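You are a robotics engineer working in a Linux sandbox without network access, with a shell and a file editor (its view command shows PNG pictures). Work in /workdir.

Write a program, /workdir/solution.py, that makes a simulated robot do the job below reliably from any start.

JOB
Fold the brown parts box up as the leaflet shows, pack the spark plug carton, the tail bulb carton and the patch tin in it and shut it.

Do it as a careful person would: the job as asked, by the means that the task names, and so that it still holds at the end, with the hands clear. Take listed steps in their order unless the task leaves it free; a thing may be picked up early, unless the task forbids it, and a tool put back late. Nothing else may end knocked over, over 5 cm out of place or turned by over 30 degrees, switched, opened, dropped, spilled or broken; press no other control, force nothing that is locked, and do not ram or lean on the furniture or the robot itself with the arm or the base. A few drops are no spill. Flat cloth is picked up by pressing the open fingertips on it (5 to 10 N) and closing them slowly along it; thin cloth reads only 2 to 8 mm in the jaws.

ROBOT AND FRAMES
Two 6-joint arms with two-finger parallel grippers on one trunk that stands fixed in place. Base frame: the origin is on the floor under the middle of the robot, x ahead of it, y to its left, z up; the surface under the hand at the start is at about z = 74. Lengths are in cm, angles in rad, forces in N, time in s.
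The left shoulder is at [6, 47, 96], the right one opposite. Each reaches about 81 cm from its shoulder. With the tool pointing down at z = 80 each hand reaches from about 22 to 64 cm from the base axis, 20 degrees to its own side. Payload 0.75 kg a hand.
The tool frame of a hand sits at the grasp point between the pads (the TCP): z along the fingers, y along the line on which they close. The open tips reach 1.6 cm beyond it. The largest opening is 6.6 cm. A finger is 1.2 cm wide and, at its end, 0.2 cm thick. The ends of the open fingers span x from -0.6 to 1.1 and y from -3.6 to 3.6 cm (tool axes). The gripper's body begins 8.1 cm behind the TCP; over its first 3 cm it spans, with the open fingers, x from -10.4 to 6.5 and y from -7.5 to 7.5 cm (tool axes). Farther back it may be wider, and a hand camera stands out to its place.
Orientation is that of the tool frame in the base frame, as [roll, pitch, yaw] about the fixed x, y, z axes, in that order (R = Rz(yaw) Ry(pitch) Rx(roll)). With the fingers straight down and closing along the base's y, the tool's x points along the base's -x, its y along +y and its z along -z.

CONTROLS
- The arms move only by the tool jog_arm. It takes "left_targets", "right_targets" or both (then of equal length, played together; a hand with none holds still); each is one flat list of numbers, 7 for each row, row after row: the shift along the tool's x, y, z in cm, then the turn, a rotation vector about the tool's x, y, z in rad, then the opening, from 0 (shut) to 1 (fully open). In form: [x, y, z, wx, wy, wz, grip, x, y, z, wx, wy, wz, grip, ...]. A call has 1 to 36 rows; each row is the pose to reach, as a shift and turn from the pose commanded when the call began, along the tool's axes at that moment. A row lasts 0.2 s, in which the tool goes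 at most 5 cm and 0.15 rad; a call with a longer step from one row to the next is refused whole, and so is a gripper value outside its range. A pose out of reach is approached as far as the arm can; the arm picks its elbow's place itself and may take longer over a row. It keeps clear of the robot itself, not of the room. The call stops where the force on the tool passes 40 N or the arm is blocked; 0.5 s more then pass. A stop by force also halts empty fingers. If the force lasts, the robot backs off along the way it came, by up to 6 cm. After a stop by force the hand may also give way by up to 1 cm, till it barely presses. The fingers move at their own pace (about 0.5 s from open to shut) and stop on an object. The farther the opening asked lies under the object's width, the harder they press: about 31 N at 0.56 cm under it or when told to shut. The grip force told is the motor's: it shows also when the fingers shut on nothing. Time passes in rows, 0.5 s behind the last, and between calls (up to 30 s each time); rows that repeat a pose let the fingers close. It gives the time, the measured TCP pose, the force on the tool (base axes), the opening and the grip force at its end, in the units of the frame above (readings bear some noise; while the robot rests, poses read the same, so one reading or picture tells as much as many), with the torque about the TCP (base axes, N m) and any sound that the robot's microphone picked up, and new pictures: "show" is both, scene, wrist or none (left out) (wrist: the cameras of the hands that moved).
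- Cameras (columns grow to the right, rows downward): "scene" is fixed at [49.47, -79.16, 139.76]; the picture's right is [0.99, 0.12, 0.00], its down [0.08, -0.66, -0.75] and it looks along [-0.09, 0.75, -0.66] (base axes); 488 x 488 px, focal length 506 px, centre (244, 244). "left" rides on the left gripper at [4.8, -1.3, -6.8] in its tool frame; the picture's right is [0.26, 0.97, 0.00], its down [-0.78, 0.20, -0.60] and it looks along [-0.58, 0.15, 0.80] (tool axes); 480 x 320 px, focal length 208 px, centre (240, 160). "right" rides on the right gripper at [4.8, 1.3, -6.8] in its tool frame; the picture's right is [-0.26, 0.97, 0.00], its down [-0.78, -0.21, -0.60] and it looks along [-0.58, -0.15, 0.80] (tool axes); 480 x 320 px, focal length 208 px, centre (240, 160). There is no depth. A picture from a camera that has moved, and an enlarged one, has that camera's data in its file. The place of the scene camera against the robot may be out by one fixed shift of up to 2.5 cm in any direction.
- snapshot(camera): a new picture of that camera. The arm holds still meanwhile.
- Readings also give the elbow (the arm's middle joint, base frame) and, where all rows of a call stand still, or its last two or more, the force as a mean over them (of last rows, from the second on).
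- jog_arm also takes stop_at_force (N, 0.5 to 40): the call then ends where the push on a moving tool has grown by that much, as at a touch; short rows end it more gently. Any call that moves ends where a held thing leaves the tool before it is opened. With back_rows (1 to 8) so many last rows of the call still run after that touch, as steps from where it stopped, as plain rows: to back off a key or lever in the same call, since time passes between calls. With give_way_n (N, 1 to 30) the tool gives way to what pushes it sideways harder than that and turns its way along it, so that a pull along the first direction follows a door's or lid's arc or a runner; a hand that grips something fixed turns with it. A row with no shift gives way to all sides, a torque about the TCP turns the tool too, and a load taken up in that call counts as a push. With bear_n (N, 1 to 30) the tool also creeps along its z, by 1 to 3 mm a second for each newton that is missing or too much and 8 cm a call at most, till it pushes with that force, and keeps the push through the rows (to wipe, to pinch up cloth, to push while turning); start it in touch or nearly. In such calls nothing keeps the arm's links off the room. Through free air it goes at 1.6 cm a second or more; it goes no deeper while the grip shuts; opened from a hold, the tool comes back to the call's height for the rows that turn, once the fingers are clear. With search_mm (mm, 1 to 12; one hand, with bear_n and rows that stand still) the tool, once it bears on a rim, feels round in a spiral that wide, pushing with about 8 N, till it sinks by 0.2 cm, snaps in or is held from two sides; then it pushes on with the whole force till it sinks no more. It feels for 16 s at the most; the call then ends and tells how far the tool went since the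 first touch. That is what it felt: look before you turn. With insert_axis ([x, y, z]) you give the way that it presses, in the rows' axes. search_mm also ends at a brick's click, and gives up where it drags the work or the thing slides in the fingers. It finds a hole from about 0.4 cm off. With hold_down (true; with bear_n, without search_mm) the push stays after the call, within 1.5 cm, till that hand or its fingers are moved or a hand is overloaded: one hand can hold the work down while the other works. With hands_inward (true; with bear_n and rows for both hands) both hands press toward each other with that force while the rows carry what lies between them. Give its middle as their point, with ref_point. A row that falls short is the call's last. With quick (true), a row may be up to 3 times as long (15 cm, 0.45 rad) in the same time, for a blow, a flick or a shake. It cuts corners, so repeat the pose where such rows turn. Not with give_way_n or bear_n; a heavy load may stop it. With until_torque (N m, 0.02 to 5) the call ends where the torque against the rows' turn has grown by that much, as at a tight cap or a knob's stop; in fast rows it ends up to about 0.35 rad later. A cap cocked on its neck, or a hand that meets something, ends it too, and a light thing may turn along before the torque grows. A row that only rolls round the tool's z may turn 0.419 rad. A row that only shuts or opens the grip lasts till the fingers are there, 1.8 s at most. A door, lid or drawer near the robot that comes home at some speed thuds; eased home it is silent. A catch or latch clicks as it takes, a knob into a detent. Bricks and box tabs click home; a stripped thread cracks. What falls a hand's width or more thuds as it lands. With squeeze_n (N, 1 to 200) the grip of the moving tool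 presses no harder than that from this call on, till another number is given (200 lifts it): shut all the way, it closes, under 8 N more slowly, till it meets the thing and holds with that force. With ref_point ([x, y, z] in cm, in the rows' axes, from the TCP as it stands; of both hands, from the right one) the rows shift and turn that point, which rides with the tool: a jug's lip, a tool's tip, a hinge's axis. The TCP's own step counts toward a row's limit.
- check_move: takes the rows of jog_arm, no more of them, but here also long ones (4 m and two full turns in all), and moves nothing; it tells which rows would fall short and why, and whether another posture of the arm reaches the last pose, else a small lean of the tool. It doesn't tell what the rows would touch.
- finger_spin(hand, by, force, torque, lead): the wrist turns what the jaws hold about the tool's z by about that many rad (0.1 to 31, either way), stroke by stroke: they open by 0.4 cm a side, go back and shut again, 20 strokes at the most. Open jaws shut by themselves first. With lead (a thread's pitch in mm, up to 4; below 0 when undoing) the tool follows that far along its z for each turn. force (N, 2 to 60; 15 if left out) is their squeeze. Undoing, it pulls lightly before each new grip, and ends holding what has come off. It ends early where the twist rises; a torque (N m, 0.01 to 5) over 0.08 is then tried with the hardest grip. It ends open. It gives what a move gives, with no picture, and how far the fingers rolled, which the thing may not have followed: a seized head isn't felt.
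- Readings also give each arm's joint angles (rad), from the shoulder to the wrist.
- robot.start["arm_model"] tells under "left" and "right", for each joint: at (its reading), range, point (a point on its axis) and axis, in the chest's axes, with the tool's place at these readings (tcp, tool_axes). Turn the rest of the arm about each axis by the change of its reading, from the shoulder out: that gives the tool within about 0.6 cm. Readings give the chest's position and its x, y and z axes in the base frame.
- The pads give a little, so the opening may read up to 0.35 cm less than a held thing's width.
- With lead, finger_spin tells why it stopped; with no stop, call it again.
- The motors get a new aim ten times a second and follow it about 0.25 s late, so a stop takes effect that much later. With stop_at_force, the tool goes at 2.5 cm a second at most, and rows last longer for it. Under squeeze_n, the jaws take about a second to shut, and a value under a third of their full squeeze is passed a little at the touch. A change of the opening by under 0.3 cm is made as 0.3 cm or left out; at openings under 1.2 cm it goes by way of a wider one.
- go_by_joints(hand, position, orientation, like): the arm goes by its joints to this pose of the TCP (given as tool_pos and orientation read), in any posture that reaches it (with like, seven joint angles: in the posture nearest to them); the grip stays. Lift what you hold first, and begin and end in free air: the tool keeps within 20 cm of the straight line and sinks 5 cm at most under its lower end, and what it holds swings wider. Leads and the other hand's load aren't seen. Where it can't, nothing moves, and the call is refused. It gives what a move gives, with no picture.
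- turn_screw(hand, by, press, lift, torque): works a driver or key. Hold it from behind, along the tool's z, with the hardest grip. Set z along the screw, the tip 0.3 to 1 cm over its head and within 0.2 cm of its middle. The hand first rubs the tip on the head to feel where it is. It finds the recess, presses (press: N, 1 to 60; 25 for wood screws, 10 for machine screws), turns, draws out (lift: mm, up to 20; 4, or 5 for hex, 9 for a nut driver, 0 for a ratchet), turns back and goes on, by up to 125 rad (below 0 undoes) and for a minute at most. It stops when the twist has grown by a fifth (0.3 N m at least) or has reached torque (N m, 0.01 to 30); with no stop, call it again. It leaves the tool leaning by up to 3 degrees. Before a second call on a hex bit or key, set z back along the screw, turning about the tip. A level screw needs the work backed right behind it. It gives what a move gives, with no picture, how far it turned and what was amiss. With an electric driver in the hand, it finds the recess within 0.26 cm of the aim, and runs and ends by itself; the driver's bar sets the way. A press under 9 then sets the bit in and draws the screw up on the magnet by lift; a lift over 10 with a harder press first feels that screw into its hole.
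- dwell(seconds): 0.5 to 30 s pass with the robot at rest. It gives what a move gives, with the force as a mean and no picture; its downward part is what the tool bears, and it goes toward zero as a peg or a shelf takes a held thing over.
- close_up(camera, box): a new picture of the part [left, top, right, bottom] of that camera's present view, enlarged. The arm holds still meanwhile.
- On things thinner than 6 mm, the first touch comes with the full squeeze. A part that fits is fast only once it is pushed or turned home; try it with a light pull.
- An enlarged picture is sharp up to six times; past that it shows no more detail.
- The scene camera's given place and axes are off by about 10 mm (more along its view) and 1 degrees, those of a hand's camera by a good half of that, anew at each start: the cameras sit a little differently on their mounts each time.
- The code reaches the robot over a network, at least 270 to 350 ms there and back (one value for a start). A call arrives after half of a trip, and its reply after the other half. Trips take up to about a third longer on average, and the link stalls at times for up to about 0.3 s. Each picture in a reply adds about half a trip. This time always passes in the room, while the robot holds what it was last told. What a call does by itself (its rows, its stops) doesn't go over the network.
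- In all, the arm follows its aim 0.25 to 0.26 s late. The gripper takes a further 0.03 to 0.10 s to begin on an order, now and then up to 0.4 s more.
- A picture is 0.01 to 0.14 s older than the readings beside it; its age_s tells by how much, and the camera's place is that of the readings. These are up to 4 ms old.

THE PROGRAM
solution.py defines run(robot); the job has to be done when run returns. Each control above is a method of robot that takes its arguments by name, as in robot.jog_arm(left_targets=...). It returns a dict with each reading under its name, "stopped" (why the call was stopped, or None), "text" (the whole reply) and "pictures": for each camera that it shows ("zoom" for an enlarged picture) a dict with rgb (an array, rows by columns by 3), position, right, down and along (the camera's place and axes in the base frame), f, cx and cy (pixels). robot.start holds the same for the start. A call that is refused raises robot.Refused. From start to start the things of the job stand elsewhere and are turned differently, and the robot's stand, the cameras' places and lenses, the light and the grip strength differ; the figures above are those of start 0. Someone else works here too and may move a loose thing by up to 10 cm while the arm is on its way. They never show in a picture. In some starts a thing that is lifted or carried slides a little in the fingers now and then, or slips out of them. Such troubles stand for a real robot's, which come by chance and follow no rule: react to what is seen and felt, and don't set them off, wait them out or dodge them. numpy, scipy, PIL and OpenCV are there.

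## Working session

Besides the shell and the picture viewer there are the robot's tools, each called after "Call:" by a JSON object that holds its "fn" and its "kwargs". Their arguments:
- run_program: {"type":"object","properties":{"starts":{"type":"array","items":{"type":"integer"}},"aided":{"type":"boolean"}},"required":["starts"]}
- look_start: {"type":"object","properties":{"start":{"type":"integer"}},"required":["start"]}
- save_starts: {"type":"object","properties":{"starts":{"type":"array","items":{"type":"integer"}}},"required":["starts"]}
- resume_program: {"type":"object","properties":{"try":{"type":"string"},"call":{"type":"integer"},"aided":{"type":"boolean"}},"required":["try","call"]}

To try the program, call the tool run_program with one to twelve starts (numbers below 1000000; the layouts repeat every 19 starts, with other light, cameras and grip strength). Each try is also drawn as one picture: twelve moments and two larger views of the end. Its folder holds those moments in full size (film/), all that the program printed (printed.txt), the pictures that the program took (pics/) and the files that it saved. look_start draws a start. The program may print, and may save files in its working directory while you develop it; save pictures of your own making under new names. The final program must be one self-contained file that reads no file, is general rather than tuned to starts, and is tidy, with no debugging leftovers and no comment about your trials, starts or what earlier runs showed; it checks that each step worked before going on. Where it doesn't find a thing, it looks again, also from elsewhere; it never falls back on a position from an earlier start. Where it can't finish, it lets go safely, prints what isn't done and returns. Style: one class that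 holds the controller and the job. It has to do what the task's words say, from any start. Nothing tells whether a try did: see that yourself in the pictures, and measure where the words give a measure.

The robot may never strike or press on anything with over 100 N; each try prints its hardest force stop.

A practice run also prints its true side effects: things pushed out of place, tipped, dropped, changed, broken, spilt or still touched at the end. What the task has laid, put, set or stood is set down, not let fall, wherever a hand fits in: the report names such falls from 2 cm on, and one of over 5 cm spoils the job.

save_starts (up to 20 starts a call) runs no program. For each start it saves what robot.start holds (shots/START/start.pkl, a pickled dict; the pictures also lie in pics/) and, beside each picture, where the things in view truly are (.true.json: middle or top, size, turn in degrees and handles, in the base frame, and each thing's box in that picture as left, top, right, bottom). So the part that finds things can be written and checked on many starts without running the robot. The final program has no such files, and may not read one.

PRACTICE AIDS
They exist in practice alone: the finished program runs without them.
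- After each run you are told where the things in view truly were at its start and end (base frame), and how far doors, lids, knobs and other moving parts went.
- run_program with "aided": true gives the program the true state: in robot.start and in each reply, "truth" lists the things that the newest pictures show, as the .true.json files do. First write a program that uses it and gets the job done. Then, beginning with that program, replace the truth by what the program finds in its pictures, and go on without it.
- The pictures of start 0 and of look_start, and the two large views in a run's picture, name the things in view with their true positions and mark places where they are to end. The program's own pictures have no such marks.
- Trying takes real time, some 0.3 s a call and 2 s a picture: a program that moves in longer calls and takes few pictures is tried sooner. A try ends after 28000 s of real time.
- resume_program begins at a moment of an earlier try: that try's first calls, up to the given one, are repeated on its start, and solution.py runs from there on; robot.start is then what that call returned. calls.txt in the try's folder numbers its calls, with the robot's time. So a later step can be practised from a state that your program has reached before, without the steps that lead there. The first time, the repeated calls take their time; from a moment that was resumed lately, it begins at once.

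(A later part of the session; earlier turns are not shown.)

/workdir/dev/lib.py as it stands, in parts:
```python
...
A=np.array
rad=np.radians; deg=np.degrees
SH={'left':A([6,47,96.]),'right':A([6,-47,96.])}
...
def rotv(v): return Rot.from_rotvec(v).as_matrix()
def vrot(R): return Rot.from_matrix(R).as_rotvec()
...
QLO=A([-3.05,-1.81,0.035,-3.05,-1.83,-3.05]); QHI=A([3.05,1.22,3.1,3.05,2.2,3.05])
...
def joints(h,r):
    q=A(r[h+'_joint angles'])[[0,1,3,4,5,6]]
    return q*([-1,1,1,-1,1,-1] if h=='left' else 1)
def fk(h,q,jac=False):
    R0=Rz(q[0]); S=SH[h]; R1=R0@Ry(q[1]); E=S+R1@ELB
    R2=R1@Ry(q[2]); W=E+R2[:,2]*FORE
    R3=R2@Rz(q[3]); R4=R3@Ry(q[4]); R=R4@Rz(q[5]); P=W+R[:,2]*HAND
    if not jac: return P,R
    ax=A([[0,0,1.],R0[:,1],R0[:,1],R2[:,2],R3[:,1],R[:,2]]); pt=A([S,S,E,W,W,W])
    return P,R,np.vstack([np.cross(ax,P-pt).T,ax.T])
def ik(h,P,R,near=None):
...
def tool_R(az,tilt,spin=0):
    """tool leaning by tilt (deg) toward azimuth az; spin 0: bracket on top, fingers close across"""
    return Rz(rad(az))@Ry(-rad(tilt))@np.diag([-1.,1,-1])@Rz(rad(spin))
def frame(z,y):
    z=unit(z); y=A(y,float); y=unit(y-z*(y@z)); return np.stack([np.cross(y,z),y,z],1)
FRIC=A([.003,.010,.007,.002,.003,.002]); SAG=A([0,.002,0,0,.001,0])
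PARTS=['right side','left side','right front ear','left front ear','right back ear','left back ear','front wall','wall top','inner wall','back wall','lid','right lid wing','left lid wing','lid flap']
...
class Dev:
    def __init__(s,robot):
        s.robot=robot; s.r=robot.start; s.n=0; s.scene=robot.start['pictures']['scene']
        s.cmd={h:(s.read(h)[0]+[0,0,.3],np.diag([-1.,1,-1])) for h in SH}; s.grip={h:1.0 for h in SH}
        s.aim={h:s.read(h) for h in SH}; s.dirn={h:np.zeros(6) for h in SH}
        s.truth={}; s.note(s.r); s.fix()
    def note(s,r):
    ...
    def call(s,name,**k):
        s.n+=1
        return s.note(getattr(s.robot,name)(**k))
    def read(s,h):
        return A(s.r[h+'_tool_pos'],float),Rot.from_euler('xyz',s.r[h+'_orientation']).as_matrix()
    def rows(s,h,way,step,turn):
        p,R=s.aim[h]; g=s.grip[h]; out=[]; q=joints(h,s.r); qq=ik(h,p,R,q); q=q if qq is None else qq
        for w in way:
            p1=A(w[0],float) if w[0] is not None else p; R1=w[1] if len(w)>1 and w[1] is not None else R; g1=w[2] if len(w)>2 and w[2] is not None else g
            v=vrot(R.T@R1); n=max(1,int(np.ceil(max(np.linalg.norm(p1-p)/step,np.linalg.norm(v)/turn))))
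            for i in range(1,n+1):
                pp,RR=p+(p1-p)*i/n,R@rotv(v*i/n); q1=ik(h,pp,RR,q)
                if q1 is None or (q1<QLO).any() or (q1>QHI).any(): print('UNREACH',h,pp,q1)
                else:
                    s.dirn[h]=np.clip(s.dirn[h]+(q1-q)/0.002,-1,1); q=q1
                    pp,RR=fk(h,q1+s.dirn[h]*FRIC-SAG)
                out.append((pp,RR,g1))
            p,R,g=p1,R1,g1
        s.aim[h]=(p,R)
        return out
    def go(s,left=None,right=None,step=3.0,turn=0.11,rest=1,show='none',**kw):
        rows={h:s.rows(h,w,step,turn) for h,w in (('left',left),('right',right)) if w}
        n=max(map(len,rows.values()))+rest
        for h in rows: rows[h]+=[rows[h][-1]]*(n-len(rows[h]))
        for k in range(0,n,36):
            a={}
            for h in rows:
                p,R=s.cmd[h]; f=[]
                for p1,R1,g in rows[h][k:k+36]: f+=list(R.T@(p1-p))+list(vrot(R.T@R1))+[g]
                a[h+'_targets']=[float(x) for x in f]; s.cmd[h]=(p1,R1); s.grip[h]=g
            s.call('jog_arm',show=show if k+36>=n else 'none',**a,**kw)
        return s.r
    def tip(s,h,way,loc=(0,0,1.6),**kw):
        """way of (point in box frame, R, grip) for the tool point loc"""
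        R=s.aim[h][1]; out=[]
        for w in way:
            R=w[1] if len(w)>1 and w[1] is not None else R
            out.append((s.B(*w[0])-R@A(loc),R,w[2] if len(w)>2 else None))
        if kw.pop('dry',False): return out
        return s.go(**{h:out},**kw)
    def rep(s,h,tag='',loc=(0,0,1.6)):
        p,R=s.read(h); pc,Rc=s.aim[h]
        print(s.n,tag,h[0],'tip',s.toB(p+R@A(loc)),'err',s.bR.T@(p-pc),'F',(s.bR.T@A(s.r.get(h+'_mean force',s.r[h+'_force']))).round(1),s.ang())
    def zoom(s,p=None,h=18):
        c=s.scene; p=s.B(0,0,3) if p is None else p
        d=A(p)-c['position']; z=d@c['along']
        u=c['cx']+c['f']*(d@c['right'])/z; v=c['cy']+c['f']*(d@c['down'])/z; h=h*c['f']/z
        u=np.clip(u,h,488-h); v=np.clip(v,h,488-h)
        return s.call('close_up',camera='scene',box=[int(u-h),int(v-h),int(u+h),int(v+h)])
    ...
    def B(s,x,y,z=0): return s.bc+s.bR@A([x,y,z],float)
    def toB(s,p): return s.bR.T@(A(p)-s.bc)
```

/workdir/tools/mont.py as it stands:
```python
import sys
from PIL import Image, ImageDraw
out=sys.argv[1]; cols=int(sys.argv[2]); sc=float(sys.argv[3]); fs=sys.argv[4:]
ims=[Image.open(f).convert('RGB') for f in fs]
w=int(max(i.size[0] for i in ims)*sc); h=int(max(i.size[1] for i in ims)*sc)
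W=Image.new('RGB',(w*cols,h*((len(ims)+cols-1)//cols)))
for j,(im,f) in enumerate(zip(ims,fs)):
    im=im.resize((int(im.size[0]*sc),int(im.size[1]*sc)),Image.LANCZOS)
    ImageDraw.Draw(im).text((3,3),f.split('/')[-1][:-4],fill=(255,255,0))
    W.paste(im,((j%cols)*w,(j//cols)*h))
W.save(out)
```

Call:
{"fn": "run_program", "kwargs": {"starts": [11], "aided": true}}

```text
start 11: the program ran to its end; ended at 43 s after 23 calls; force stops 1, the hardest at 41 N; side effects: kit box is still touched; picture: runs/007_start11/film.png
truly, at the start (base frame, cm): brown parts box middle [44.5, 6.3, 74.1], turned 180.0 degrees; spark plug carton middle [37.9, 43.3, 75.2], turned -113.0 degrees; brown parts box inside top [44.5, 6.1, 74.3], turned 180.0 degrees; tail bulb carton middle [64.9, 19.1, 75.3], turned 61.0 degrees; patch tin middle [54.6, -40.4, 75.0], turned -101.0 degrees; brown parts box right lid wing middle [33.2, -13.9, 74.1], turned to 0.0 degrees (shut 90.0, open 0.0); brown parts box right back ear middle [32.2, -3.8, 74.1], turned to 0.0 degrees (shut 90.0, open 0.0); brown parts box lid middle [44.3, -13.6, 74.1], turned to 0.0 degrees (shut 90.0, open 0.0); brown parts box right front ear middle [32.3, 16.6, 74.1], turned to -0.0 degrees (shut 90.0, open 0.0); brown parts box back wall middle [44.4, -3.9, 74.1], turned to -0.0 degrees (shut 90.0, open 0.0); brown parts box inner wall middle [44.6, 22.3, 74.1], turned to -0.0 degrees (shut 90.0, open 0.0); brown parts box lid flap middle [44.3, -22.9, 74.1], turned to 0.0 degrees (shut 90.0, open 0.0); brown parts box wall top middle [44.6, 19.4, 74.1], turned to -0.0 degrees (shut 90.0, open 0.0); brown parts box front wall middle [44.5, 16.5, 74.1], turned to -0.0 degrees (shut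 90.0, open 0.0); brown parts box right side middle [32.3, 6.4, 74.1], turned to 0.0 degrees (shut 90.0, open 0.0); brown parts box left lid wing middle [55.5, -14.0, 74.1], turned to 0.0 degrees (shut 90.0, open 0.0)
truly, at the end (base frame, cm): brown parts box middle [45.4, 5.5, 74.1], turned 180.0 degrees; spark plug carton middle [37.9, 43.3, 75.2], turned -113.0 degrees; brown parts box inside top [45.4, 5.3, 74.3], turned 180.0 degrees; tail bulb carton middle [64.9, 19.1, 75.3], turned 61.0 degrees; patch tin middle [54.6, -40.4, 75.0], turned -101.0 degrees; brown parts box front wall middle [45.4, 15.7, 74.2], turned to 0.0 degrees (shut 90.0, open 0.0); brown parts box right side middle [33.1, 5.6, 74.2], turned to 0.0 degrees (shut 90.0, open 0.0); brown parts box wall top middle [45.5, 18.6, 74.2], turned to -0.0 degrees (shut 90.0, open 0.0); brown parts box right back ear middle [33.1, -4.6, 74.2], turned to 0.0 degrees (shut 90.0, open 0.0); brown parts box inner wall middle [45.5, 21.5, 74.2], turned to -0.0 degrees (shut 90.0, open 0.0); brown parts box left side middle [57.6, 5.4, 74.2], turned to 0.0 degrees (shut 90.0, open 0.0); brown parts box right front ear middle [33.2, 15.9, 74.2], turned to 0.0 degrees (shut 90.0, open 0.0); brown parts box left front ear middle [57.7, 15.6, 74.2], turned to 0.0 degrees (shut 90.0, open 0.0); brown parts box back wall middle [45.3, -4.7, 74.1], turned to -0.0 degrees (shut 90.0, open 0.0); brown parts box right lid wing middle [34.0, -14.6, 74.2], turned to 0.0 degrees (shut 90.0, open 0.0); brown parts box left back ear middle [57.5, -4.8, 74.2], turned to 0.0 degrees (shut 90.0, open 0.0)
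truly, parts that move: brown parts box right lid wing turns from 90 (shut) to 0 (open) degrees: 0 at the start, 0 to 0 on the way, 0 at the end; brown parts box right back ear turns from 90 (shut) to 0 (open) degrees: 0 at the start, 0 to 0 on the way, 0 at the end; brown parts box lid turns from 90 (shut) to 0 (open) degrees: 0 at the start, 0 to 0 on the way, 0 at the end; brown parts box right front ear turns from 90 (shut) to 0 (open) degrees: -0 at the start, -0 to -0 on the way, 0 at the end; brown parts box back wall turns from 90 (shut) to 0 (open) degrees: -0 at the start, -0 to -0 on the way, -0 at the end; brown parts box inner wall turns from 90 (shut) to 0 (open) degrees: -0 at the start, -0 to -0 on the way, -0 at the end; brown parts box lid flap turns from 90 (shut) to 0 (open) degrees: 0 at the start, 0 to 0 on the way, 0 at the end; brown parts box wall top turns from 90 (shut) to 0 (open) degrees: -0 at the start, -0 to -0 on the way, -0 at the end
1  l tip [ 0.4  -3.18  3.44] err [ 0.38 -0.17 -0.55] F [ 1.5 -1.1  0.6]  box(0.0,0.0,0.1) y180 t0
1  r tip [16.4   2.34  3.67] err [ 0.08  0.28 -0.33] F [0.9 2.5 0.7]  box(0.0,0.0,0.1) y180 t0
2  l tip [-0.39 -2.49  0.4 ] err [-0.37  0.48  1.58] F [ 7.8 -7.8 21.9]  box(-0.8,0.7,0.1) y180 t0
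3  r tip [16.51  2.32  0.53] err [0.22 0.16 0.98] F [11.6 22.1 27.3]  box(-0.8,0.8,0.1) y180 t0
STOPPED stopped in row 3 (right hand): the force on the tool passed its limit at 41 N (the readings are from after the stop); the commanded pose is now the measured one
4 15.5 r tip [16.55  2.32  0.55] err [1.05 0.05 1.01] F [1.9 3.1 8.2]  box(-0.8,0.8,0.1) y180 t0
5 15 r tip [16.15  2.43  0.62] err [1.15 0.19 1.08] F [0.1 1.7 0.5]  box(-0.9,0.8,0.1) y180 t0
6 14.5 r tip [15.69  2.22  0.96] err [ 1.19 -0.01  1.42] F [1.  3.1 0.6]  box(-0.9,0.8,0.1) y180 t0
7 14 r tip [15.17  2.32  0.97] err [1.17 0.09 1.43] F [0.9 2.3 1.5]  box(-0.9,0.8,0.1) y180 t0
9 5 r tip [15.15  2.41  1.04] err [1.22 0.14 0.92] F [ 0.5 -0.6 -1.2]  box(-0.9,0.8,0.1) y180 t0
10 10 r tip [15.14  2.43  1.21] err [1.26 0.15 0.72] F [-0.1 -1.5 -2.2]  box(-0.9,0.8,0.1) y180 t0
11 20 r tip [14.99  2.35  1.93] err [1.3  0.07 0.72] F [-0.   0.8 -1.7]  box(-0.9,0.8,0.1) y180 t0
12 30 r tip [14.7   2.27  2.6 ] err [ 1.32 -0.01  0.71] F [-0.5 -0.5 -1.5]  box(-0.9,0.8,0.1) y180 t0
14 45 r tip [14.04  2.24  3.53] err [ 1.35 -0.03  0.75] F [ 0.3  0.4 -2.1]  box(-0.9,0.8,0.1) y180 t0
15 60 r tip [13.09  2.18  4.24] err [ 1.29 -0.09  0.78] F [-0.3  0.3 -2.4]  box(-0.9,0.8,0.1) y180 t0
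16 75 r tip [12.02  2.04  5.07] err [ 1.26 -0.22  1.18] F [0.8 2.1 0.2]  box(-0.9,0.8,0.1) y180 t0
17 90 r tip [11.    1.95  5.44] err [ 1.35 -0.3   1.4 ] F [0.9 3.4 0.1]  box(-0.9,0.8,0.1) y180 t0
19 11 r tip [12.49  2.05  4.57] err [ 1.48 -0.24  0.63] F [-2.2 -3.7 -1.5]  box(-0.9,0.8,0.1) y180 t0
20 13 r tip [14.44  2.36  4.49] err [1.43 0.07 0.55] F [-1.7 -2.9 -1.6]  box(-0.9,0.8,0.1) y180 t0
21 15 r tip [16.41  2.44  4.45] err [1.41 0.15 0.52] F [-1.9 -3.3 -1.5]  box(-0.9,0.8,0.1) y180 t0
23  r tip [13.42  2.52  6.04] err [1.43 0.13 0.75] F [-1.  -2.9 -1.2]  box(-0.9,0.8,0.1) y180 t0
```

```bash
cd /workdir; cat > dev/e4.py <<'E'
def run(robot):
    d=Dev(robot); log=[]
    rng=np.random.default_rng(1)
    def lg():
        r={k:v for k,v in d.r.items() if k not in('pictures','text','truth')}
        log.append((dict(d.cmd),r,it))
    it=0
    for it,(p,R) in enumerate([([40,-33,74],tool_R(20,5)),([58,-22,74],tool_R(30,30,0)),([56,-24,74],tool_R(90,30,60)),([36,-31,74],tool_R(-20,25,-30))]):
        tip=lambda v:A(p)+v-R[:,2]*1.6
        d.go(right=[(tip([0,0,8]),R,0),(tip([0,0,2]),)],rest=2); lg()
        d.go(right=[(tip([0,0,0.5]),)],step=.5,rest=2); lg()
        for v in [(0,0,0),(0,0,-.3),(0,0,-.6),(.3,0,-.6),(-.3,0,-.6),(0,.3,-.6),(0,-.3,-.6),(0,0,-.6),(0,0,0)]:
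            d.go(right=[(tip(A(v)),)],step=.5,rest=4); lg()
            if d.r['stopped']: return
        d.go(right=[(tip([0,0,8]),)])
    pickle.dump(log,open('log.pkl','wb'))
E
cat dev/lib.py dev/e4.py > solution.py
```

```text
(no output)
```

Call:
{"fn": "run_program", "kwargs": {"starts": [18], "aided": true}}

```text
start 18: the program ran to its end; ended at 80 s after 40 calls; force stops 1, the hardest at 46 N; side effects: none; picture: runs/008_start18/film.png
truly, at the start (base frame, cm): brown parts box middle [45.6, 20.7, 74.1], turned 167.0 degrees; spark plug carton middle [69.8, 33.7, 75.2], turned -106.0 degrees; brown parts box inside top [45.6, 20.6, 74.3], turned 167.0 degrees; tail bulb carton middle [50.7, 45.6, 75.3], turned -37.0 degrees; patch tin middle [47.0, -32.1, 75.0], turned -114.0 degrees; brown parts box right front ear middle [36.0, 33.4, 74.1], turned to -0.0 degrees (shut 90.0, open 0.0); brown parts box wall top middle [48.5, 33.5, 74.1], turned to -0.0 degrees (shut 90.0, open 0.0); brown parts box inner wall middle [49.1, 36.3, 74.1], turned to -0.0 degrees (shut 90.0, open 0.0); brown parts box front wall middle [47.9, 30.7, 74.1], turned to -0.0 degrees (shut 90.0, open 0.0); brown parts box right side middle [33.7, 23.4, 74.1], turned to -0.0 degrees (shut 90.0, open 0.0); brown parts box left front ear middle [59.8, 28.0, 74.1], turned to -0.0 degrees (shut 90.0, open 0.0); brown parts box right lid wing middle [30.3, 3.5, 74.1], turned to 0.0 degrees (shut 90.0, open 0.0); brown parts box lid flap middle [39.1, -7.7, 74.1], turned to 0.0 degrees (shut 90.0, open 0.0); brown parts box right back ear middle [31.5, 13.5, 74.1], turned to 0.0 degrees (shut 90.0, open 0.0); brown parts box left side middle [57.5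, 18.0, 74.1], turned to 0.0 degrees (shut 90.0, open 0.0); brown parts box lid middle [41.2, 1.3, 74.1], turned to -0.0 degrees (shut 90.0, open 0.0)
truly, at the end (base frame, cm): brown parts box middle [45.6, 20.7, 74.1], turned 167.0 degrees; spark plug carton middle [69.8, 33.7, 75.2], turned -106.0 degrees; brown parts box inside top [45.6, 20.6, 74.3], turned 167.0 degrees; tail bulb carton middle [50.7, 45.6, 75.3], turned -37.0 degrees; patch tin middle [47.0, -32.1, 75.0], turned -114.0 degrees; brown parts box right front ear middle [36.0, 33.4, 74.1], turned to -0.0 degrees (shut 90.0, open 0.0); brown parts box lid flap middle [39.1, -7.7, 74.1], turned to 0.0 degrees (shut 90.0, open 0.0); brown parts box wall top middle [48.5, 33.5, 74.1], turned to -0.0 degrees (shut 90.0, open 0.0); brown parts box inner wall middle [49.1, 36.3, 74.1], turned to -0.0 degrees (shut 90.0, open 0.0); brown parts box front wall middle [47.9, 30.7, 74.1], turned to -0.0 degrees (shut 90.0, open 0.0); brown parts box right side middle [33.7, 23.4, 74.1], turned to -0.0 degrees (shut 90.0, open 0.0); brown parts box left front ear middle [59.8, 28.0, 74.1], turned to -0.0 degrees (shut 90.0, open 0.0); brown parts box right back ear middle [31.5, 13.5, 74.1], turned to 0.0 degrees (shut 90.0, open 0.0); brown parts box lid middle [41.2, 1.3, 74.1], turned to -0.0 degrees (shut 90.0, open 0.0); brown parts box left side middle [57.5, 18.0, 74.1], turned to 0.0 degrees (shut 90.0, open 0.0); brown parts box back wall middle [43.3, 10.8, 74.1], turned to -0.0 degrees (shut 90.0, open 0.0)
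truly, parts that move: brown parts box right front ear turns from 90 (shut) to 0 (open) degrees: -0 at the start, -0 to -0 on the way, -0 at the end; brown parts box wall top turns from 90 (shut) to 0 (open) degrees: -0 at the start, -0 to -0 on the way, -0 at the end; brown parts box inner wall turns from 90 (shut) to 0 (open) degrees: -0 at the start, -0 to -0 on the way, -0 at the end; brown parts box front wall turns from 90 (shut) to 0 (open) degrees: -0 at the start, -0 to -0 on the way, -0 at the end; brown parts box right side turns from 90 (shut) to 0 (open) degrees: -0 at the start, -0 to -0 on the way, -0 at the end; brown parts box left front ear turns from 90 (shut) to 0 (open) degrees: -0 at the start, -0 to -0 on the way, -0 at the end; brown parts box right lid wing turns from 90 (shut) to 0 (open) degrees: 0 at the start, 0 to 0 on the way, 0 at the end; brown parts box lid flap turns from 90 (shut) to 0 (open) degrees: 0 at the start, 0 to 0 on the way, 0 at the end
STOPPED stopped in row 3 (right hand): the force on the tool passed its limit at 46 N (the readings are from after the stop); the commanded pose is now the measured one
```

```bash
cd /workdir; cat > tools/fit3.py <<'E'
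exec(open('dev/lib.py').read())
log=pickle.load(open(sys.argv[1],'rb'))
np.set_printoptions(precision=1,suppress=True,linewidth=200)
h='right';D=[];T=[];I=[]
for c,r,it in log:
    q=joints(h,r); qc=ik(h,*c[h],q); P,R,J=fk(h,q,True)
    F=A(r.get(h+'_mean force',r[h+'_force'])); tau=J[:3].T@F/100+J[3:].T@A(r[h+'_ft_torque'])
    D.append(q-qc);T.append(tau);I.append(it)
    if it in(1,): print(it,(q-qc)*1000,tau,F,P+R[:,2]*1.6)
D,T,I=A(D),A(T),A(I)
for j in range(6):
    X=np.c_[D[:,j],np.eye(4)[I]]; c=np.linalg.lstsq(X,T[:,j],rcond=None)[0]; print(j,c,np.std(X@c-T[:,j]).round(2),np.std(T[:,j]).round(2))
E
python3 tools/fit3.py $(ls -d runs/*/ | tail -1)log.pkl
```

```text
Traceback (most recent call last):
  File "/workdir/tools/fit3.py", line 2, in <module>
    log=pickle.load(open(sys.argv[1],'rb'))
                    ~~~~^^^^^^^^^^^^^^^^^^
FileNotFoundError: [Errno 2] No such file or directory: 'runs/008_start18/log.pkl'
```

```bash
cd /workdir; sed -i 's/if d.r\[.stopped.\]: return/pickle.dump(log[:-1],open("log.pkl","wb"))\n            if d.r["stopped"]: return/; s/(\[36,-31,74\],tool_R(-20,25,-30))/([44,-15,74],tool_R(60,35,-80))/' dev/e4.py; cat dev/lib.py dev/e4.py > solution.py
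```

```text
(no output)
```

Call:
{"fn": "run_program", "kwargs": {"starts": [18], "aided": true}}

```text
start 18: the program ran to its end; ended at 97 s after 48 calls; force stops 0; side effects: none; picture: runs/009_start18/film.png
truly, at the start (base frame, cm): brown parts box middle [45.6, 20.7, 74.1], turned 167.0 degrees; spark plug carton middle [69.8, 33.7, 75.2], turned -106.0 degrees; brown parts box inside top [45.6, 20.6, 74.3], turned 167.0 degrees; tail bulb carton middle [50.7, 45.6, 75.3], turned -37.0 degrees; patch tin middle [47.0, -32.1, 75.0], turned -114.0 degrees; brown parts box right front ear middle [36.0, 33.4, 74.1], turned to -0.0 degrees (shut 90.0, open 0.0); brown parts box wall top middle [48.5, 33.5, 74.1], turned to -0.0 degrees (shut 90.0, open 0.0); brown parts box inner wall middle [49.1, 36.3, 74.1], turned to -0.0 degrees (shut 90.0, open 0.0); brown parts box front wall middle [47.9, 30.7, 74.1], turned to -0.0 degrees (shut 90.0, open 0.0); brown parts box right side middle [33.7, 23.4, 74.1], turned to -0.0 degrees (shut 90.0, open 0.0); brown parts box left front ear middle [59.8, 28.0, 74.1], turned to -0.0 degrees (shut 90.0, open 0.0); brown parts box right lid wing middle [30.3, 3.5, 74.1], turned to 0.0 degrees (shut 90.0, open 0.0); brown parts box lid flap middle [39.1, -7.7, 74.1], turned to 0.0 degrees (shut 90.0, open 0.0); brown parts box right back ear middle [31.5, 13.5, 74.1], turned to 0.0 degrees (shut 90.0, open 0.0); brown parts box left side middle [57.5, 18.0, 74.1], turned to 0.0 degrees (shut 90.0, open 0.0); brown parts box lid middle [41.2, 1.3, 74.1], turned to -0.0 degrees (shut 90.0, open 0.0)
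truly, at the end (base frame, cm): brown parts box middle [45.6, 20.7, 74.1], turned 167.0 degrees; spark plug carton middle [69.8, 33.7, 75.2], turned -106.0 degrees; brown parts box inside top [45.6, 20.6, 74.3], turned 167.0 degrees; tail bulb carton middle [50.7, 45.6, 75.3], turned -37.0 degrees; patch tin middle [47.0, -32.1, 75.0], turned -114.0 degrees; brown parts box lid flap middle [39.1, -7.7, 74.1], turned to 0.0 degrees (shut 90.0, open 0.0); brown parts box left lid wing middle [52.0, -1.5, 74.1], turned to 0.0 degrees (shut 90.0, open 0.0); brown parts box lid middle [41.2, 1.3, 74.1], turned to -0.0 degrees (shut 90.0, open 0.0); brown parts box right front ear middle [36.0, 33.4, 74.1], turned to -0.0 degrees (shut 90.0, open 0.0); brown parts box wall top middle [48.5, 33.5, 74.1], turned to -0.0 degrees (shut 90.0, open 0.0); brown parts box inner wall middle [49.1, 36.3, 74.1], turned to -0.0 degrees (shut 90.0, open 0.0); brown parts box front wall middle [47.9, 30.7, 74.1], turned to -0.0 degrees (shut 90.0, open 0.0); brown parts box right lid wing middle [30.3, 3.5, 74.1], turned to 0.0 degrees (shut 90.0, open 0.0); brown parts box right side middle [33.7, 23.4, 74.1], turned to -0.0 degrees (shut 90.0, open 0.0); brown parts box back wall middle [43.3, 10.8, 74.1], turned to -0.0 degrees (shut 90.0, open 0.0); brown parts box left back ear middle [55.2, 8.1, 74.1], turned to 0.0 degrees (shut 90.0, open 0.0)
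truly, parts that move: brown parts box right front ear turns from 90 (shut) to 0 (open) degrees: -0 at the start, -0 to -0 on the way, -0 at the end; brown parts box wall top turns from 90 (shut) to 0 (open) degrees: -0 at the start, -0 to -0 on the way, -0 at the end; brown parts box inner wall turns from 90 (shut) to 0 (open) degrees: -0 at the start, -0 to -0 on the way, -0 at the end; brown parts box front wall turns from 90 (shut) to 0 (open) degrees: -0 at the start, -0 to -0 on the way, -0 at the end; brown parts box right side turns from 90 (shut) to 0 (open) degrees: -0 at the start, -0 to -0 on the way, -0 at the end; brown parts box left front ear turns from 90 (shut) to 0 (open) degrees: -0 at the start, -0 to -0 on the way, -0 at the end; brown parts box right lid wing turns from 90 (shut) to 0 (open) degrees: 0 at the start, 0 to 0 on the way, 0 at the end; brown parts box lid flap turns from 90 (shut) to 0 (open) degrees: 0 at the start, 0 to 0 on the way, 0 at the end
UNREACH right [ 43.54 -15.79  77.31] [0.59 0.56 1.97 1.38 0.26 3.13]
UNREACH right [ 43.54 -15.79  76.81] [0.59 0.58 1.97 1.42 0.26 3.09]
NOTE right hand out of reach, approached as far as the arm can: row 2 (row 2: joint 6 at its end (1 is at the shoulder); short by 1.0 cm and 0.0 rad)
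```

```bash
cd /workdir; python3 tools/fit3.py $(ls -d runs/*/ | tail -1)log.pkl
```

```text
1 [ 1.2 -5.3  3.8 -4.4 18.5  8.1] [ 0.1 -0.4  0.1 -0.   0.2 -0. ] [-1.  -0.3  1.1] [ 57.2 -22.1  75.3]
1 [ 1.2 -5.8  5.4  8.  27.3 -7.6] [ 0.2 -1.4  1.  -0.   0.8 -0. ] [-5.9 -2.7  4.9] [ 57.4 -21.9  74.1]
1 [  1.2 -12.3   4.    5.   22.9  -4.4] [ 0.4 -3.9  0.5  0.1  0.9  0. ] [-9.2 -3.6 10.8] [ 57.7 -21.7  74.2]
1 [  1.2 -17.2   5.1   2.9  27.6  -3.1] [-0.  -4.7  0.4 -0.   0.9 -0. ] [-9.8 -4.9 12.6] [ 57.7 -21.7  74.1]
1 [  1.2 -24.2   4.4   1.7  31.2  -0.7] [-0.2 -7.1  0.3 -0.   1.2  0. ] [-13.8  -7.1  18.6] [ 57.8 -21.7  74.1]
1 [  5.8 -25.8  11.7  12.5  17.2 -14.6] [ 0.3 -6.7  0.6  0.   1.3  0. ] [-14.6  -6.5  17.9] [ 58.  -21.7  74.1]
1 [ -0.5   3.3 -19.8  -0.7  20.1   1. ] [-0.1 -3.7 -3.3  0.1 -1.3  0. ] [4.6 2.  4.7] [ 58.  -21.6  74.1]
1 [ -4.6 -24.2  10.   17.7  10.3 -20.5] [-0.3 -6.3  0.2 -0.1  0.9 -0. ] [-12.2  -6.5  16.3] [ 58.  -21.6  74.1]
1 [ 13.   -0.2 -12.1  12.3  16.   -8.7] [ 0.8 -3.7 -2.5  0.1 -0.7 -0. ] [1. 2. 6.] [ 57.9 -21.6  74.2]
1 [ -0.8 -16.1   3.4  26.7  16.1 -27.7] [ 0.2 -4.2 -0.5 -0.   0.2 -0. ] [-6.4 -2.6  9.7] [ 58.  -21.6  74.1]
1 [  1.2  12.7  -7.5  28.    6.9 -29.4] [ 0.2 -1.4 -1.6  0.1 -0.7  0. ] [2.5 1.6 1.2] [ 57.9 -21.6  74.1]
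0 [50.8 -0.   0.1 -0.1  0. ] 0.21 0.33
1 [104.5  -1.7  -2.8  -3.1   3.8] 1.41 2.38
2 [111.3   0.7  -0.5   0.6   0.5] 0.65 1.23
3 [-0.  -0.1  0.   0.2 -0. ] 0.15 0.17
4 [ 0.2  1.3  0.3  1.2 -0.1] 0.96 1.1
5 [ 0. -0. -0.  0. -0.] 0.03 0.04
```

```bash
cd /workdir; python3 - <<'E'
s=open('dev/lib.py').read()
a=s.index("    def rows(s"); b=s.index("    def go(s")
s=s[:a]+'''    def rows(s,h,way,step,turn):
        p,R=s.aim[h]; g=s.grip[h]; F=s.F[h]; out=[]; q=joints(h,s.r); qq=ik(h,p,R,q); q=q if qq is None else qq
        for w in way:
            w=tuple(w)+(None,)*4
            p1=A(w[0],float) if w[0] is not None else p; R1=w[1] if w[1] is not None else R; g1=w[2] if w[2] is not None else g
            F1=A(w[3],float) if w[3] is not None else F
            v=vrot(R.T@R1); n=max(1,int(np.ceil(max(np.linalg.norm(p1-p)/step,np.linalg.norm(v)/turn,np.linalg.norm(F1-F)/4))))
            for i in range(1,n+1):
                pp,RR=p+(p1-p)*i/n,R@rotv(v*i/n); q1=ik(h,pp,RR,q)
                if q1 is None or (q1<QLO).any() or (q1>QHI).any(): print('UNREACH',h,pp,q1)
                else:
                    q=q1; J=fk(h,q,True)[2]; f=F+(F1-F)*i/n
                    q1=q+(J[:3].T@f+J[3:].T@np.cross(RR[:,2]*1.6,f))/100/KP
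                    s.dirn[h]=np.clip(s.dirn[h]+(q1-s.qlast[h])/0.002,-1,1); s.qlast[h]=q1
                    pp,RR=fk(h,q1+s.dirn[h]*FRIC-SAG)
                out.append((pp,RR,g1))
            p,R,g,F=p1,R1,g1,F1
        s.aim[h]=(p,R); s.F[h]=F
        return out
'''+s[b:]
s=s.replace("s.truth={};","s.F={h:np.zeros(3) for h in SH}; s.qlast={h:joints(h,s.r) for h in SH}; s.truth={};")
s=s.replace("FRIC=A([.003,.010,.007,.002,.003,.002]);","KP=A([43,265,227,78,37,10.4]); FRIC=A([.0025,.008,.006,.002,.002,.002]);")
s=s.replace("w[2] if len(w)>2 else None))","w[2] if len(w)>2 else None,s.bR@A(w[3],float) if len(w)>3 else None))")
open('dev/lib.py','w').write(s)
E
cat > dev/e3.py <<'E'
def run(robot):
    d=Dev(robot); N=None
    RL=tool_R(-60,30)
    RR=frame([np.sin(rad(25)),0.25,-np.cos(rad(25))],[-1,0,0]); loc=(0,3.3,1.6)
    d.go(left=d.tip('left',[((0,-3,4),RL,0)],dry=True),right=d.tip('right',[((16.3,2,4),RR,1)],loc,dry=True)); d.rep('left'); d.rep('right',loc=loc)
    d.tip('left',[((0,-3,.5),),((0,-3,.4),N,N,(0,0,-10))],step=1); d.rep('left')
    d.tip('right',[((16.3,2,1),),((16.3,2,.4),N,N,(0,0,-2))],loc,step=1); d.rep('right',loc=loc)
    for x,f in ((15.5,0),(15,0),(14.75,1),(14.75,3)):
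        d.tip('right',[((x,2,.4),N,N,(-f,0,-1))],loc,step=.5); d.rep('right',x,loc=loc)
    d.zoom(h=20)
    for a in (0,5,10,20,30,45,60,75,90):
        r=5.1; c,s=np.cos(rad(a)),np.sin(rad(a)); f=3 if a<25 else 1
        d.tip('right',[((9.65+r*c,2,.4+r*s-(a>25)*1.0),N,N,(-f*c,0,-f*s+.5))],loc,step=.5); d.rep('right',a,loc=loc)
        if a in(30,90): d.zoom(h=20)
    for x in (11,13,15):
        d.tip('right',[((x,2,4),N,N,(0,0,0))],loc,step=1); d.rep('right',x,loc=loc)
    d.zoom(h=20)
    d.call('dwell',seconds=10); d.rep('right')
E
cat dev/lib.py dev/e3.py > solution.py
```

```text
(no output)
```

Call:
{"fn": "run_program", "kwargs": {"starts": [11], "aided": true}}

```text
start 11: the program ran to its end; ended at 44 s after 24 calls; force stops 0; side effects: kit box is still touched; picture: runs/010_start11/film.png
truly, at the start (base frame, cm): brown parts box middle [44.5, 6.3, 74.1], turned 180.0 degrees; spark plug carton middle [37.9, 43.3, 75.2], turned -113.0 degrees; brown parts box inside top [44.5, 6.1, 74.3], turned 180.0 degrees; tail bulb carton middle [64.9, 19.1, 75.3], turned 61.0 degrees; patch tin middle [54.6, -40.4, 75.0], turned -101.0 degrees; brown parts box right lid wing middle [33.2, -13.9, 74.1], turned to 0.0 degrees (shut 90.0, open 0.0); brown parts box right back ear middle [32.2, -3.8, 74.1], turned to 0.0 degrees (shut 90.0, open 0.0); brown parts box lid middle [44.3, -13.6, 74.1], turned to 0.0 degrees (shut 90.0, open 0.0); brown parts box right front ear middle [32.3, 16.6, 74.1], turned to -0.0 degrees (shut 90.0, open 0.0); brown parts box back wall middle [44.4, -3.9, 74.1], turned to -0.0 degrees (shut 90.0, open 0.0); brown parts box inner wall middle [44.6, 22.3, 74.1], turned to -0.0 degrees (shut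 90.0, open 0.0); brown parts box lid flap middle [44.3, -22.9, 74.1], turned to 0.0 degrees (shut 90.0, open 0.0); brown parts box wall top middle [44.6, 19.4, 74.1], turned to -0.0 degrees (shut 90.0, open 0.0); brown parts box front wall middle [44.5, 16.5, 74.1], turned to -0.0 degrees (shut 90.0, open 0.0); brown parts box right side middle [32.3, 6.4, 74.1], turned to 0.0 degrees (shut 90.0, open 0.0); brown parts box left lid wing middle [55.5, -14.0, 74.1], turned to 0.0 degrees (shut 90.0, open 0.0)
truly, at the end (base frame, cm): brown parts box middle [44.6, 6.3, 74.1], turned -180.0 degrees; spark plug carton middle [37.9, 43.3, 75.2], turned -113.0 degrees; brown parts box inside top [44.6, 6.1, 74.3], turned -180.0 degrees; tail bulb carton middle [64.9, 19.1, 75.3], turned 61.0 degrees; patch tin middle [54.6, -40.4, 75.0], turned -101.0 degrees; brown parts box front wall middle [44.6, 16.5, 74.2], turned to 0.0 degrees (shut 90.0, open 0.0); brown parts box right side middle [32.4, 6.2, 74.1], turned to 0.0 degrees (shut 90.0, open 0.0); brown parts box right back ear middle [32.5, -4.0, 74.2], turned to 0.0 degrees (shut 90.0, open 0.0); brown parts box wall top middle [44.6, 19.4, 74.2], turned to -0.0 degrees (shut 90.0, open 0.0); brown parts box inner wall middle [44.6, 22.2, 74.2], turned to -0.0 degrees (shut 90.0, open 0.0); brown parts box left side middle [56.9, 6.3, 74.2], turned to 0.0 degrees (shut 90.0, open 0.0); brown parts box right front ear middle [32.4, 16.5, 74.2], turned to 0.0 degrees (shut 90.0, open 0.0); brown parts box left front ear middle [56.8, 16.6, 74.2], turned to 0.0 degrees (shut 90.0, open 0.0); brown parts box back wall middle [44.7, -4.0, 74.2], turned to 0.0 degrees (shut 90.0, open 0.0); brown parts box right lid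 wing middle [33.6, -14.0, 74.2], turned to 0.0 degrees (shut 90.0, open 0.0); brown parts box left back ear middle [56.9, -3.9, 74.2], turned to 0.0 degrees (shut 90.0, open 0.0)
truly, parts that move: brown parts box right lid wing turns from 90 (shut) to 0 (open) degrees: 0 at the start, 0 to 0 on the way, 0 at the end; brown parts box right back ear turns from 90 (shut) to 0 (open) degrees: 0 at the start, 0 to 0 on the way, 0 at the end; brown parts box lid turns from 90 (shut) to 0 (open) degrees: 0 at the start, 0 to 0 on the way, -0 at the end; brown parts box right front ear turns from 90 (shut) to 0 (open) degrees: -0 at the start, -0 to -0 on the way, 0 at the end; brown parts box back wall turns from 90 (shut) to 0 (open) degrees: -0 at the start, -0 to -0 on the way, 0 at the end; brown parts box inner wall turns from 90 (shut) to 0 (open) degrees: -0 at the start, -0 to -0 on the way, -0 at the end; brown parts box lid flap turns from 90 (shut) to 0 (open) degrees: 0 at the start, 0 to 0 on the way, 0 at the end; brown parts box wall top turns from 90 (shut) to 0 (open) degrees: -0 at the start, -0 to -0 on the way, -0 at the end
1  l tip [ 0.46 -3.16  3.5 ] err [ 0.44 -0.15 -0.49] F [ 1.4 -1.1  0.7]  box(0.0,0.0,0.1) y180 t0
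1  r tip [16.36  2.32  3.77] err [ 0.04  0.28 -0.24] F [0.7 1.9 0.8]  box(0.0,0.0,0.1) y180 t0
2  l tip [ 0.34 -3.1   0.41] err [ 0.32 -0.1   0.01] F [-2.2  1.7 16.5]  box(-0.0,0.1,0.1) y180 t0
3  r tip [16.55  2.29  0.55] err [0.24 0.21 0.17] F [ 4.   6.4 14.5]  box(-0.0,0.1,0.1) y180 t0
4 15.5 r tip [16.5   2.29  0.55] err [0.97 0.11 0.17] F [ 9.5 15.4 17.1]  box(-0.0,0.1,0.1) y180 t0
5 15 r tip [16.42  2.19  0.56] err [ 1.38 -0.02  0.18] F [11.8 18.7 19. ]  box(-0.0,0.1,0.1) y180 t0
6 14.75 r tip [16.19  1.94  0.57] err [ 1.4  -0.23  0.18] F [10.8 14.3 15.7]  box(-0.0,0.1,0.1) y180 t0
7 14.75 r tip [15.95  1.89  0.58] err [ 1.16 -0.22  0.18] F [11.6  7.4 14.1]  box(-0.0,0.1,0.1) y180 t0
9 0 r tip [15.61  1.9   0.6 ] err [ 0.83 -0.17  0.2 ] F [7.6 1.  2.2]  box(-0.1,0.1,0.1) y180 t0
10 5 r tip [15.6   1.9   0.61] err [ 0.84 -0.16 -0.25] F [ 7.3 -1.3  1. ]  box(-0.1,0.1,0.1) y180 t0
11 10 r tip [15.58  1.94  0.61] err [ 0.86 -0.12 -0.7 ] F [ 6.  -2.1 -1.6]  box(-0.1,0.1,0.1) y180 t0
12 20 r tip [12.49  3.59  1.02] err [-1.94  1.62 -1.13] F [-1.  -0.6 -1.3]  box(-0.1,-0.0,0.1) y-180 t0
13 30 r tip [13.78  2.47  1.43] err [-0.31  0.44 -0.53] F [0.3 2.7 0.4]  box(-0.1,-0.0,0.1) y-180 t0
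15 45 r tip [13.11  2.77  1.74] err [-0.17  0.7  -1.28] F [-0.2 -0.5 -2.8]  box(-0.1,-0.0,0.1) y-180 t0
16 60 r tip [12.13  2.69  2.58] err [-0.1   0.62 -1.25] F [-1.2  0.4 -2.2]  box(-0.1,-0.0,0.1) y-180 t0
17 75 r tip [11.14  2.57  3.22] err [ 0.15  0.51 -1.11] F [1.5 2.4 0.4]  box(-0.1,-0.0,0.1) y-180 t0
18 90 r tip [9.9  2.31 3.98] err [ 0.21  0.25 -0.53] F [ 1.3  3.7 -0.3]  box(-0.1,-0.0,0.1) y-180 t0
20 11 r tip [11.32  2.49  2.86] err [ 0.28  0.41 -1.15] F [-1.9 -2.8 -1.3]  box(-0.1,-0.0,0.1) y-180 t0
21 13 r tip [13.31  2.64  2.62] err [ 0.27  0.56 -1.39] F [-1.3 -3.7 -1.8]  box(-0.1,-0.0,0.1) y-180 t0
22 15 r tip [15.33  2.52  2.76] err [ 0.3   0.44 -1.24] F [-1.8 -3.6 -1.8]  box(-0.1,-0.0,0.1) y-180 t0
24  r tip [12.3   2.84  4.25] err [ 0.29  0.45 -1.04] F [-1.  -2.8 -1.3]  box(-0.1,-0.0,0.1) y-180 t0
```

```bash
cd /workdir; python3 tools/mont.py pics/a.png 4 0.9 runs/010_start11/pics/*zoom.png
```

```text
(no output)
```

View /workdir/pics/a.png

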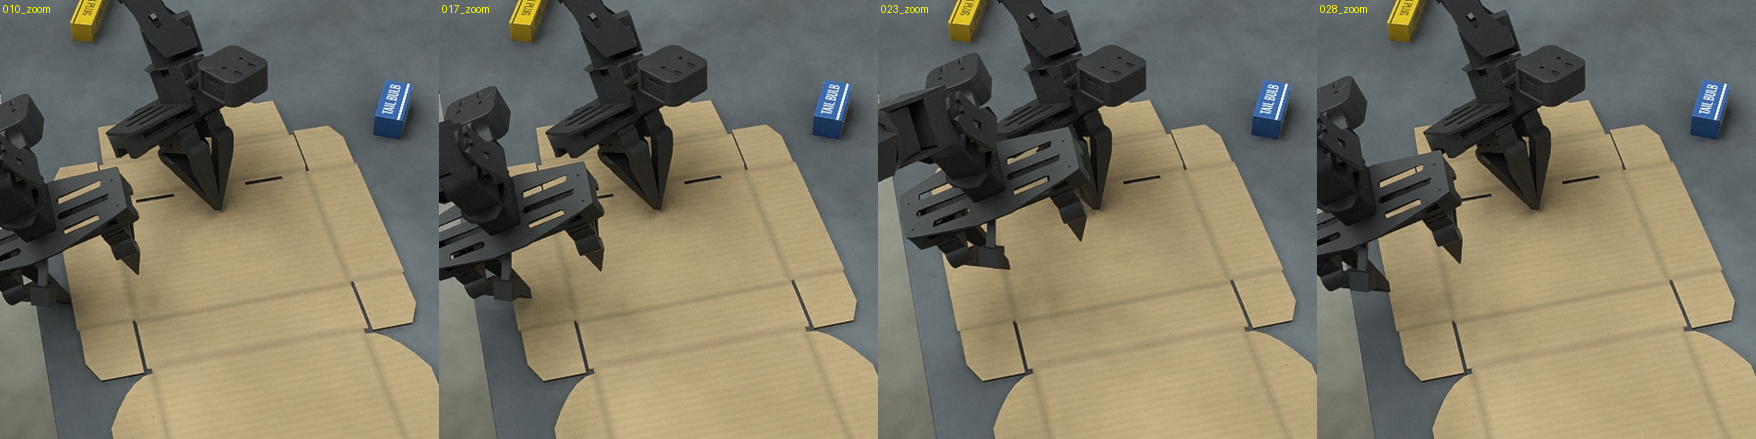

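```bash
cd /workdir; cat > dev/e5.py <<'E'
def run(robot):
    global FRIC,SAG
    d=Dev(robot); log=[]; FRIC=FRIC*0; SAG=SAG*0
    rng=np.random.default_rng(int(d.bc[0]*10))
    def lg(h):
        r={k:v for k,v in d.r.items() if k not in('text',)}
        log.append((h,dict(d.cmd),r))
    for h,sg in(('left',1),('right',-1)):
        p=A([32,sg*30,100.]); R=tool_R(-sg*30,10)
        d.call('go_by_joints',hand=h,position=p.tolist(),orientation=Rot.from_matrix(R).as_euler('xyz').tolist())
        d.cmd[h]=d.aim[h]=(p,R); d.rep(h)
    for h,sg in(('left',1),('right',-1)):
        n=0
        while n<16:
            p=A([rng.uniform(32,58),sg*rng.uniform(-8,20),rng.uniform(80,100)])
            R=tool_R(-sg*rng.uniform(0,120),rng.uniform(0,45),rng.uniform(-120,120))
            q=ik(h,p,R,joints(h,d.r))
            if q is None or (q<QLO+.2).any() or (q>QHI-.2).any() or q[2]<.5 or q[4]<.3: continue
            t=p+R@[-.3,0,.9]*(p[2]-74)/max(.3,-(R@[-.3,0,.9])[2]); b=d.toB(t)
            if abs(b[0])>13 or not -17<b[1]<28: continue
            p0,R0=d.aim[h]; v=vrot(R0.T@R); ok=True; qq=joints(h,d.r)
            for f in np.linspace(0,1,30):
                q2=ik(h,p0+(p-p0)*f,R0@rotv(v*f),qq)
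                if q2 is None or (q2<QLO+.1).any() or (q2>QHI-.1).any() or np.abs(q2-qq).max()>.4: ok=False;break
                qq=q2
            if not ok: continue
            n+=1
            d.go(**{h:[(p,R)]},rest=3,show='wrist'); lg(h)
            if d.r['stopped']: break
            d.go(**{h:[(p+rng.normal(0,1,3),R)]},rest=3); lg(h)
        d.go(**{h:[([32,sg*30,100.],tool_R(-sg*30,10))]})
    d.zoom(d.B(0,6,0),27)
    pickle.dump((robot.start,log),open('log.pkl','wb'))
E
cat dev/lib.py dev/e5.py > solution.py
```

```text
(no output)
```

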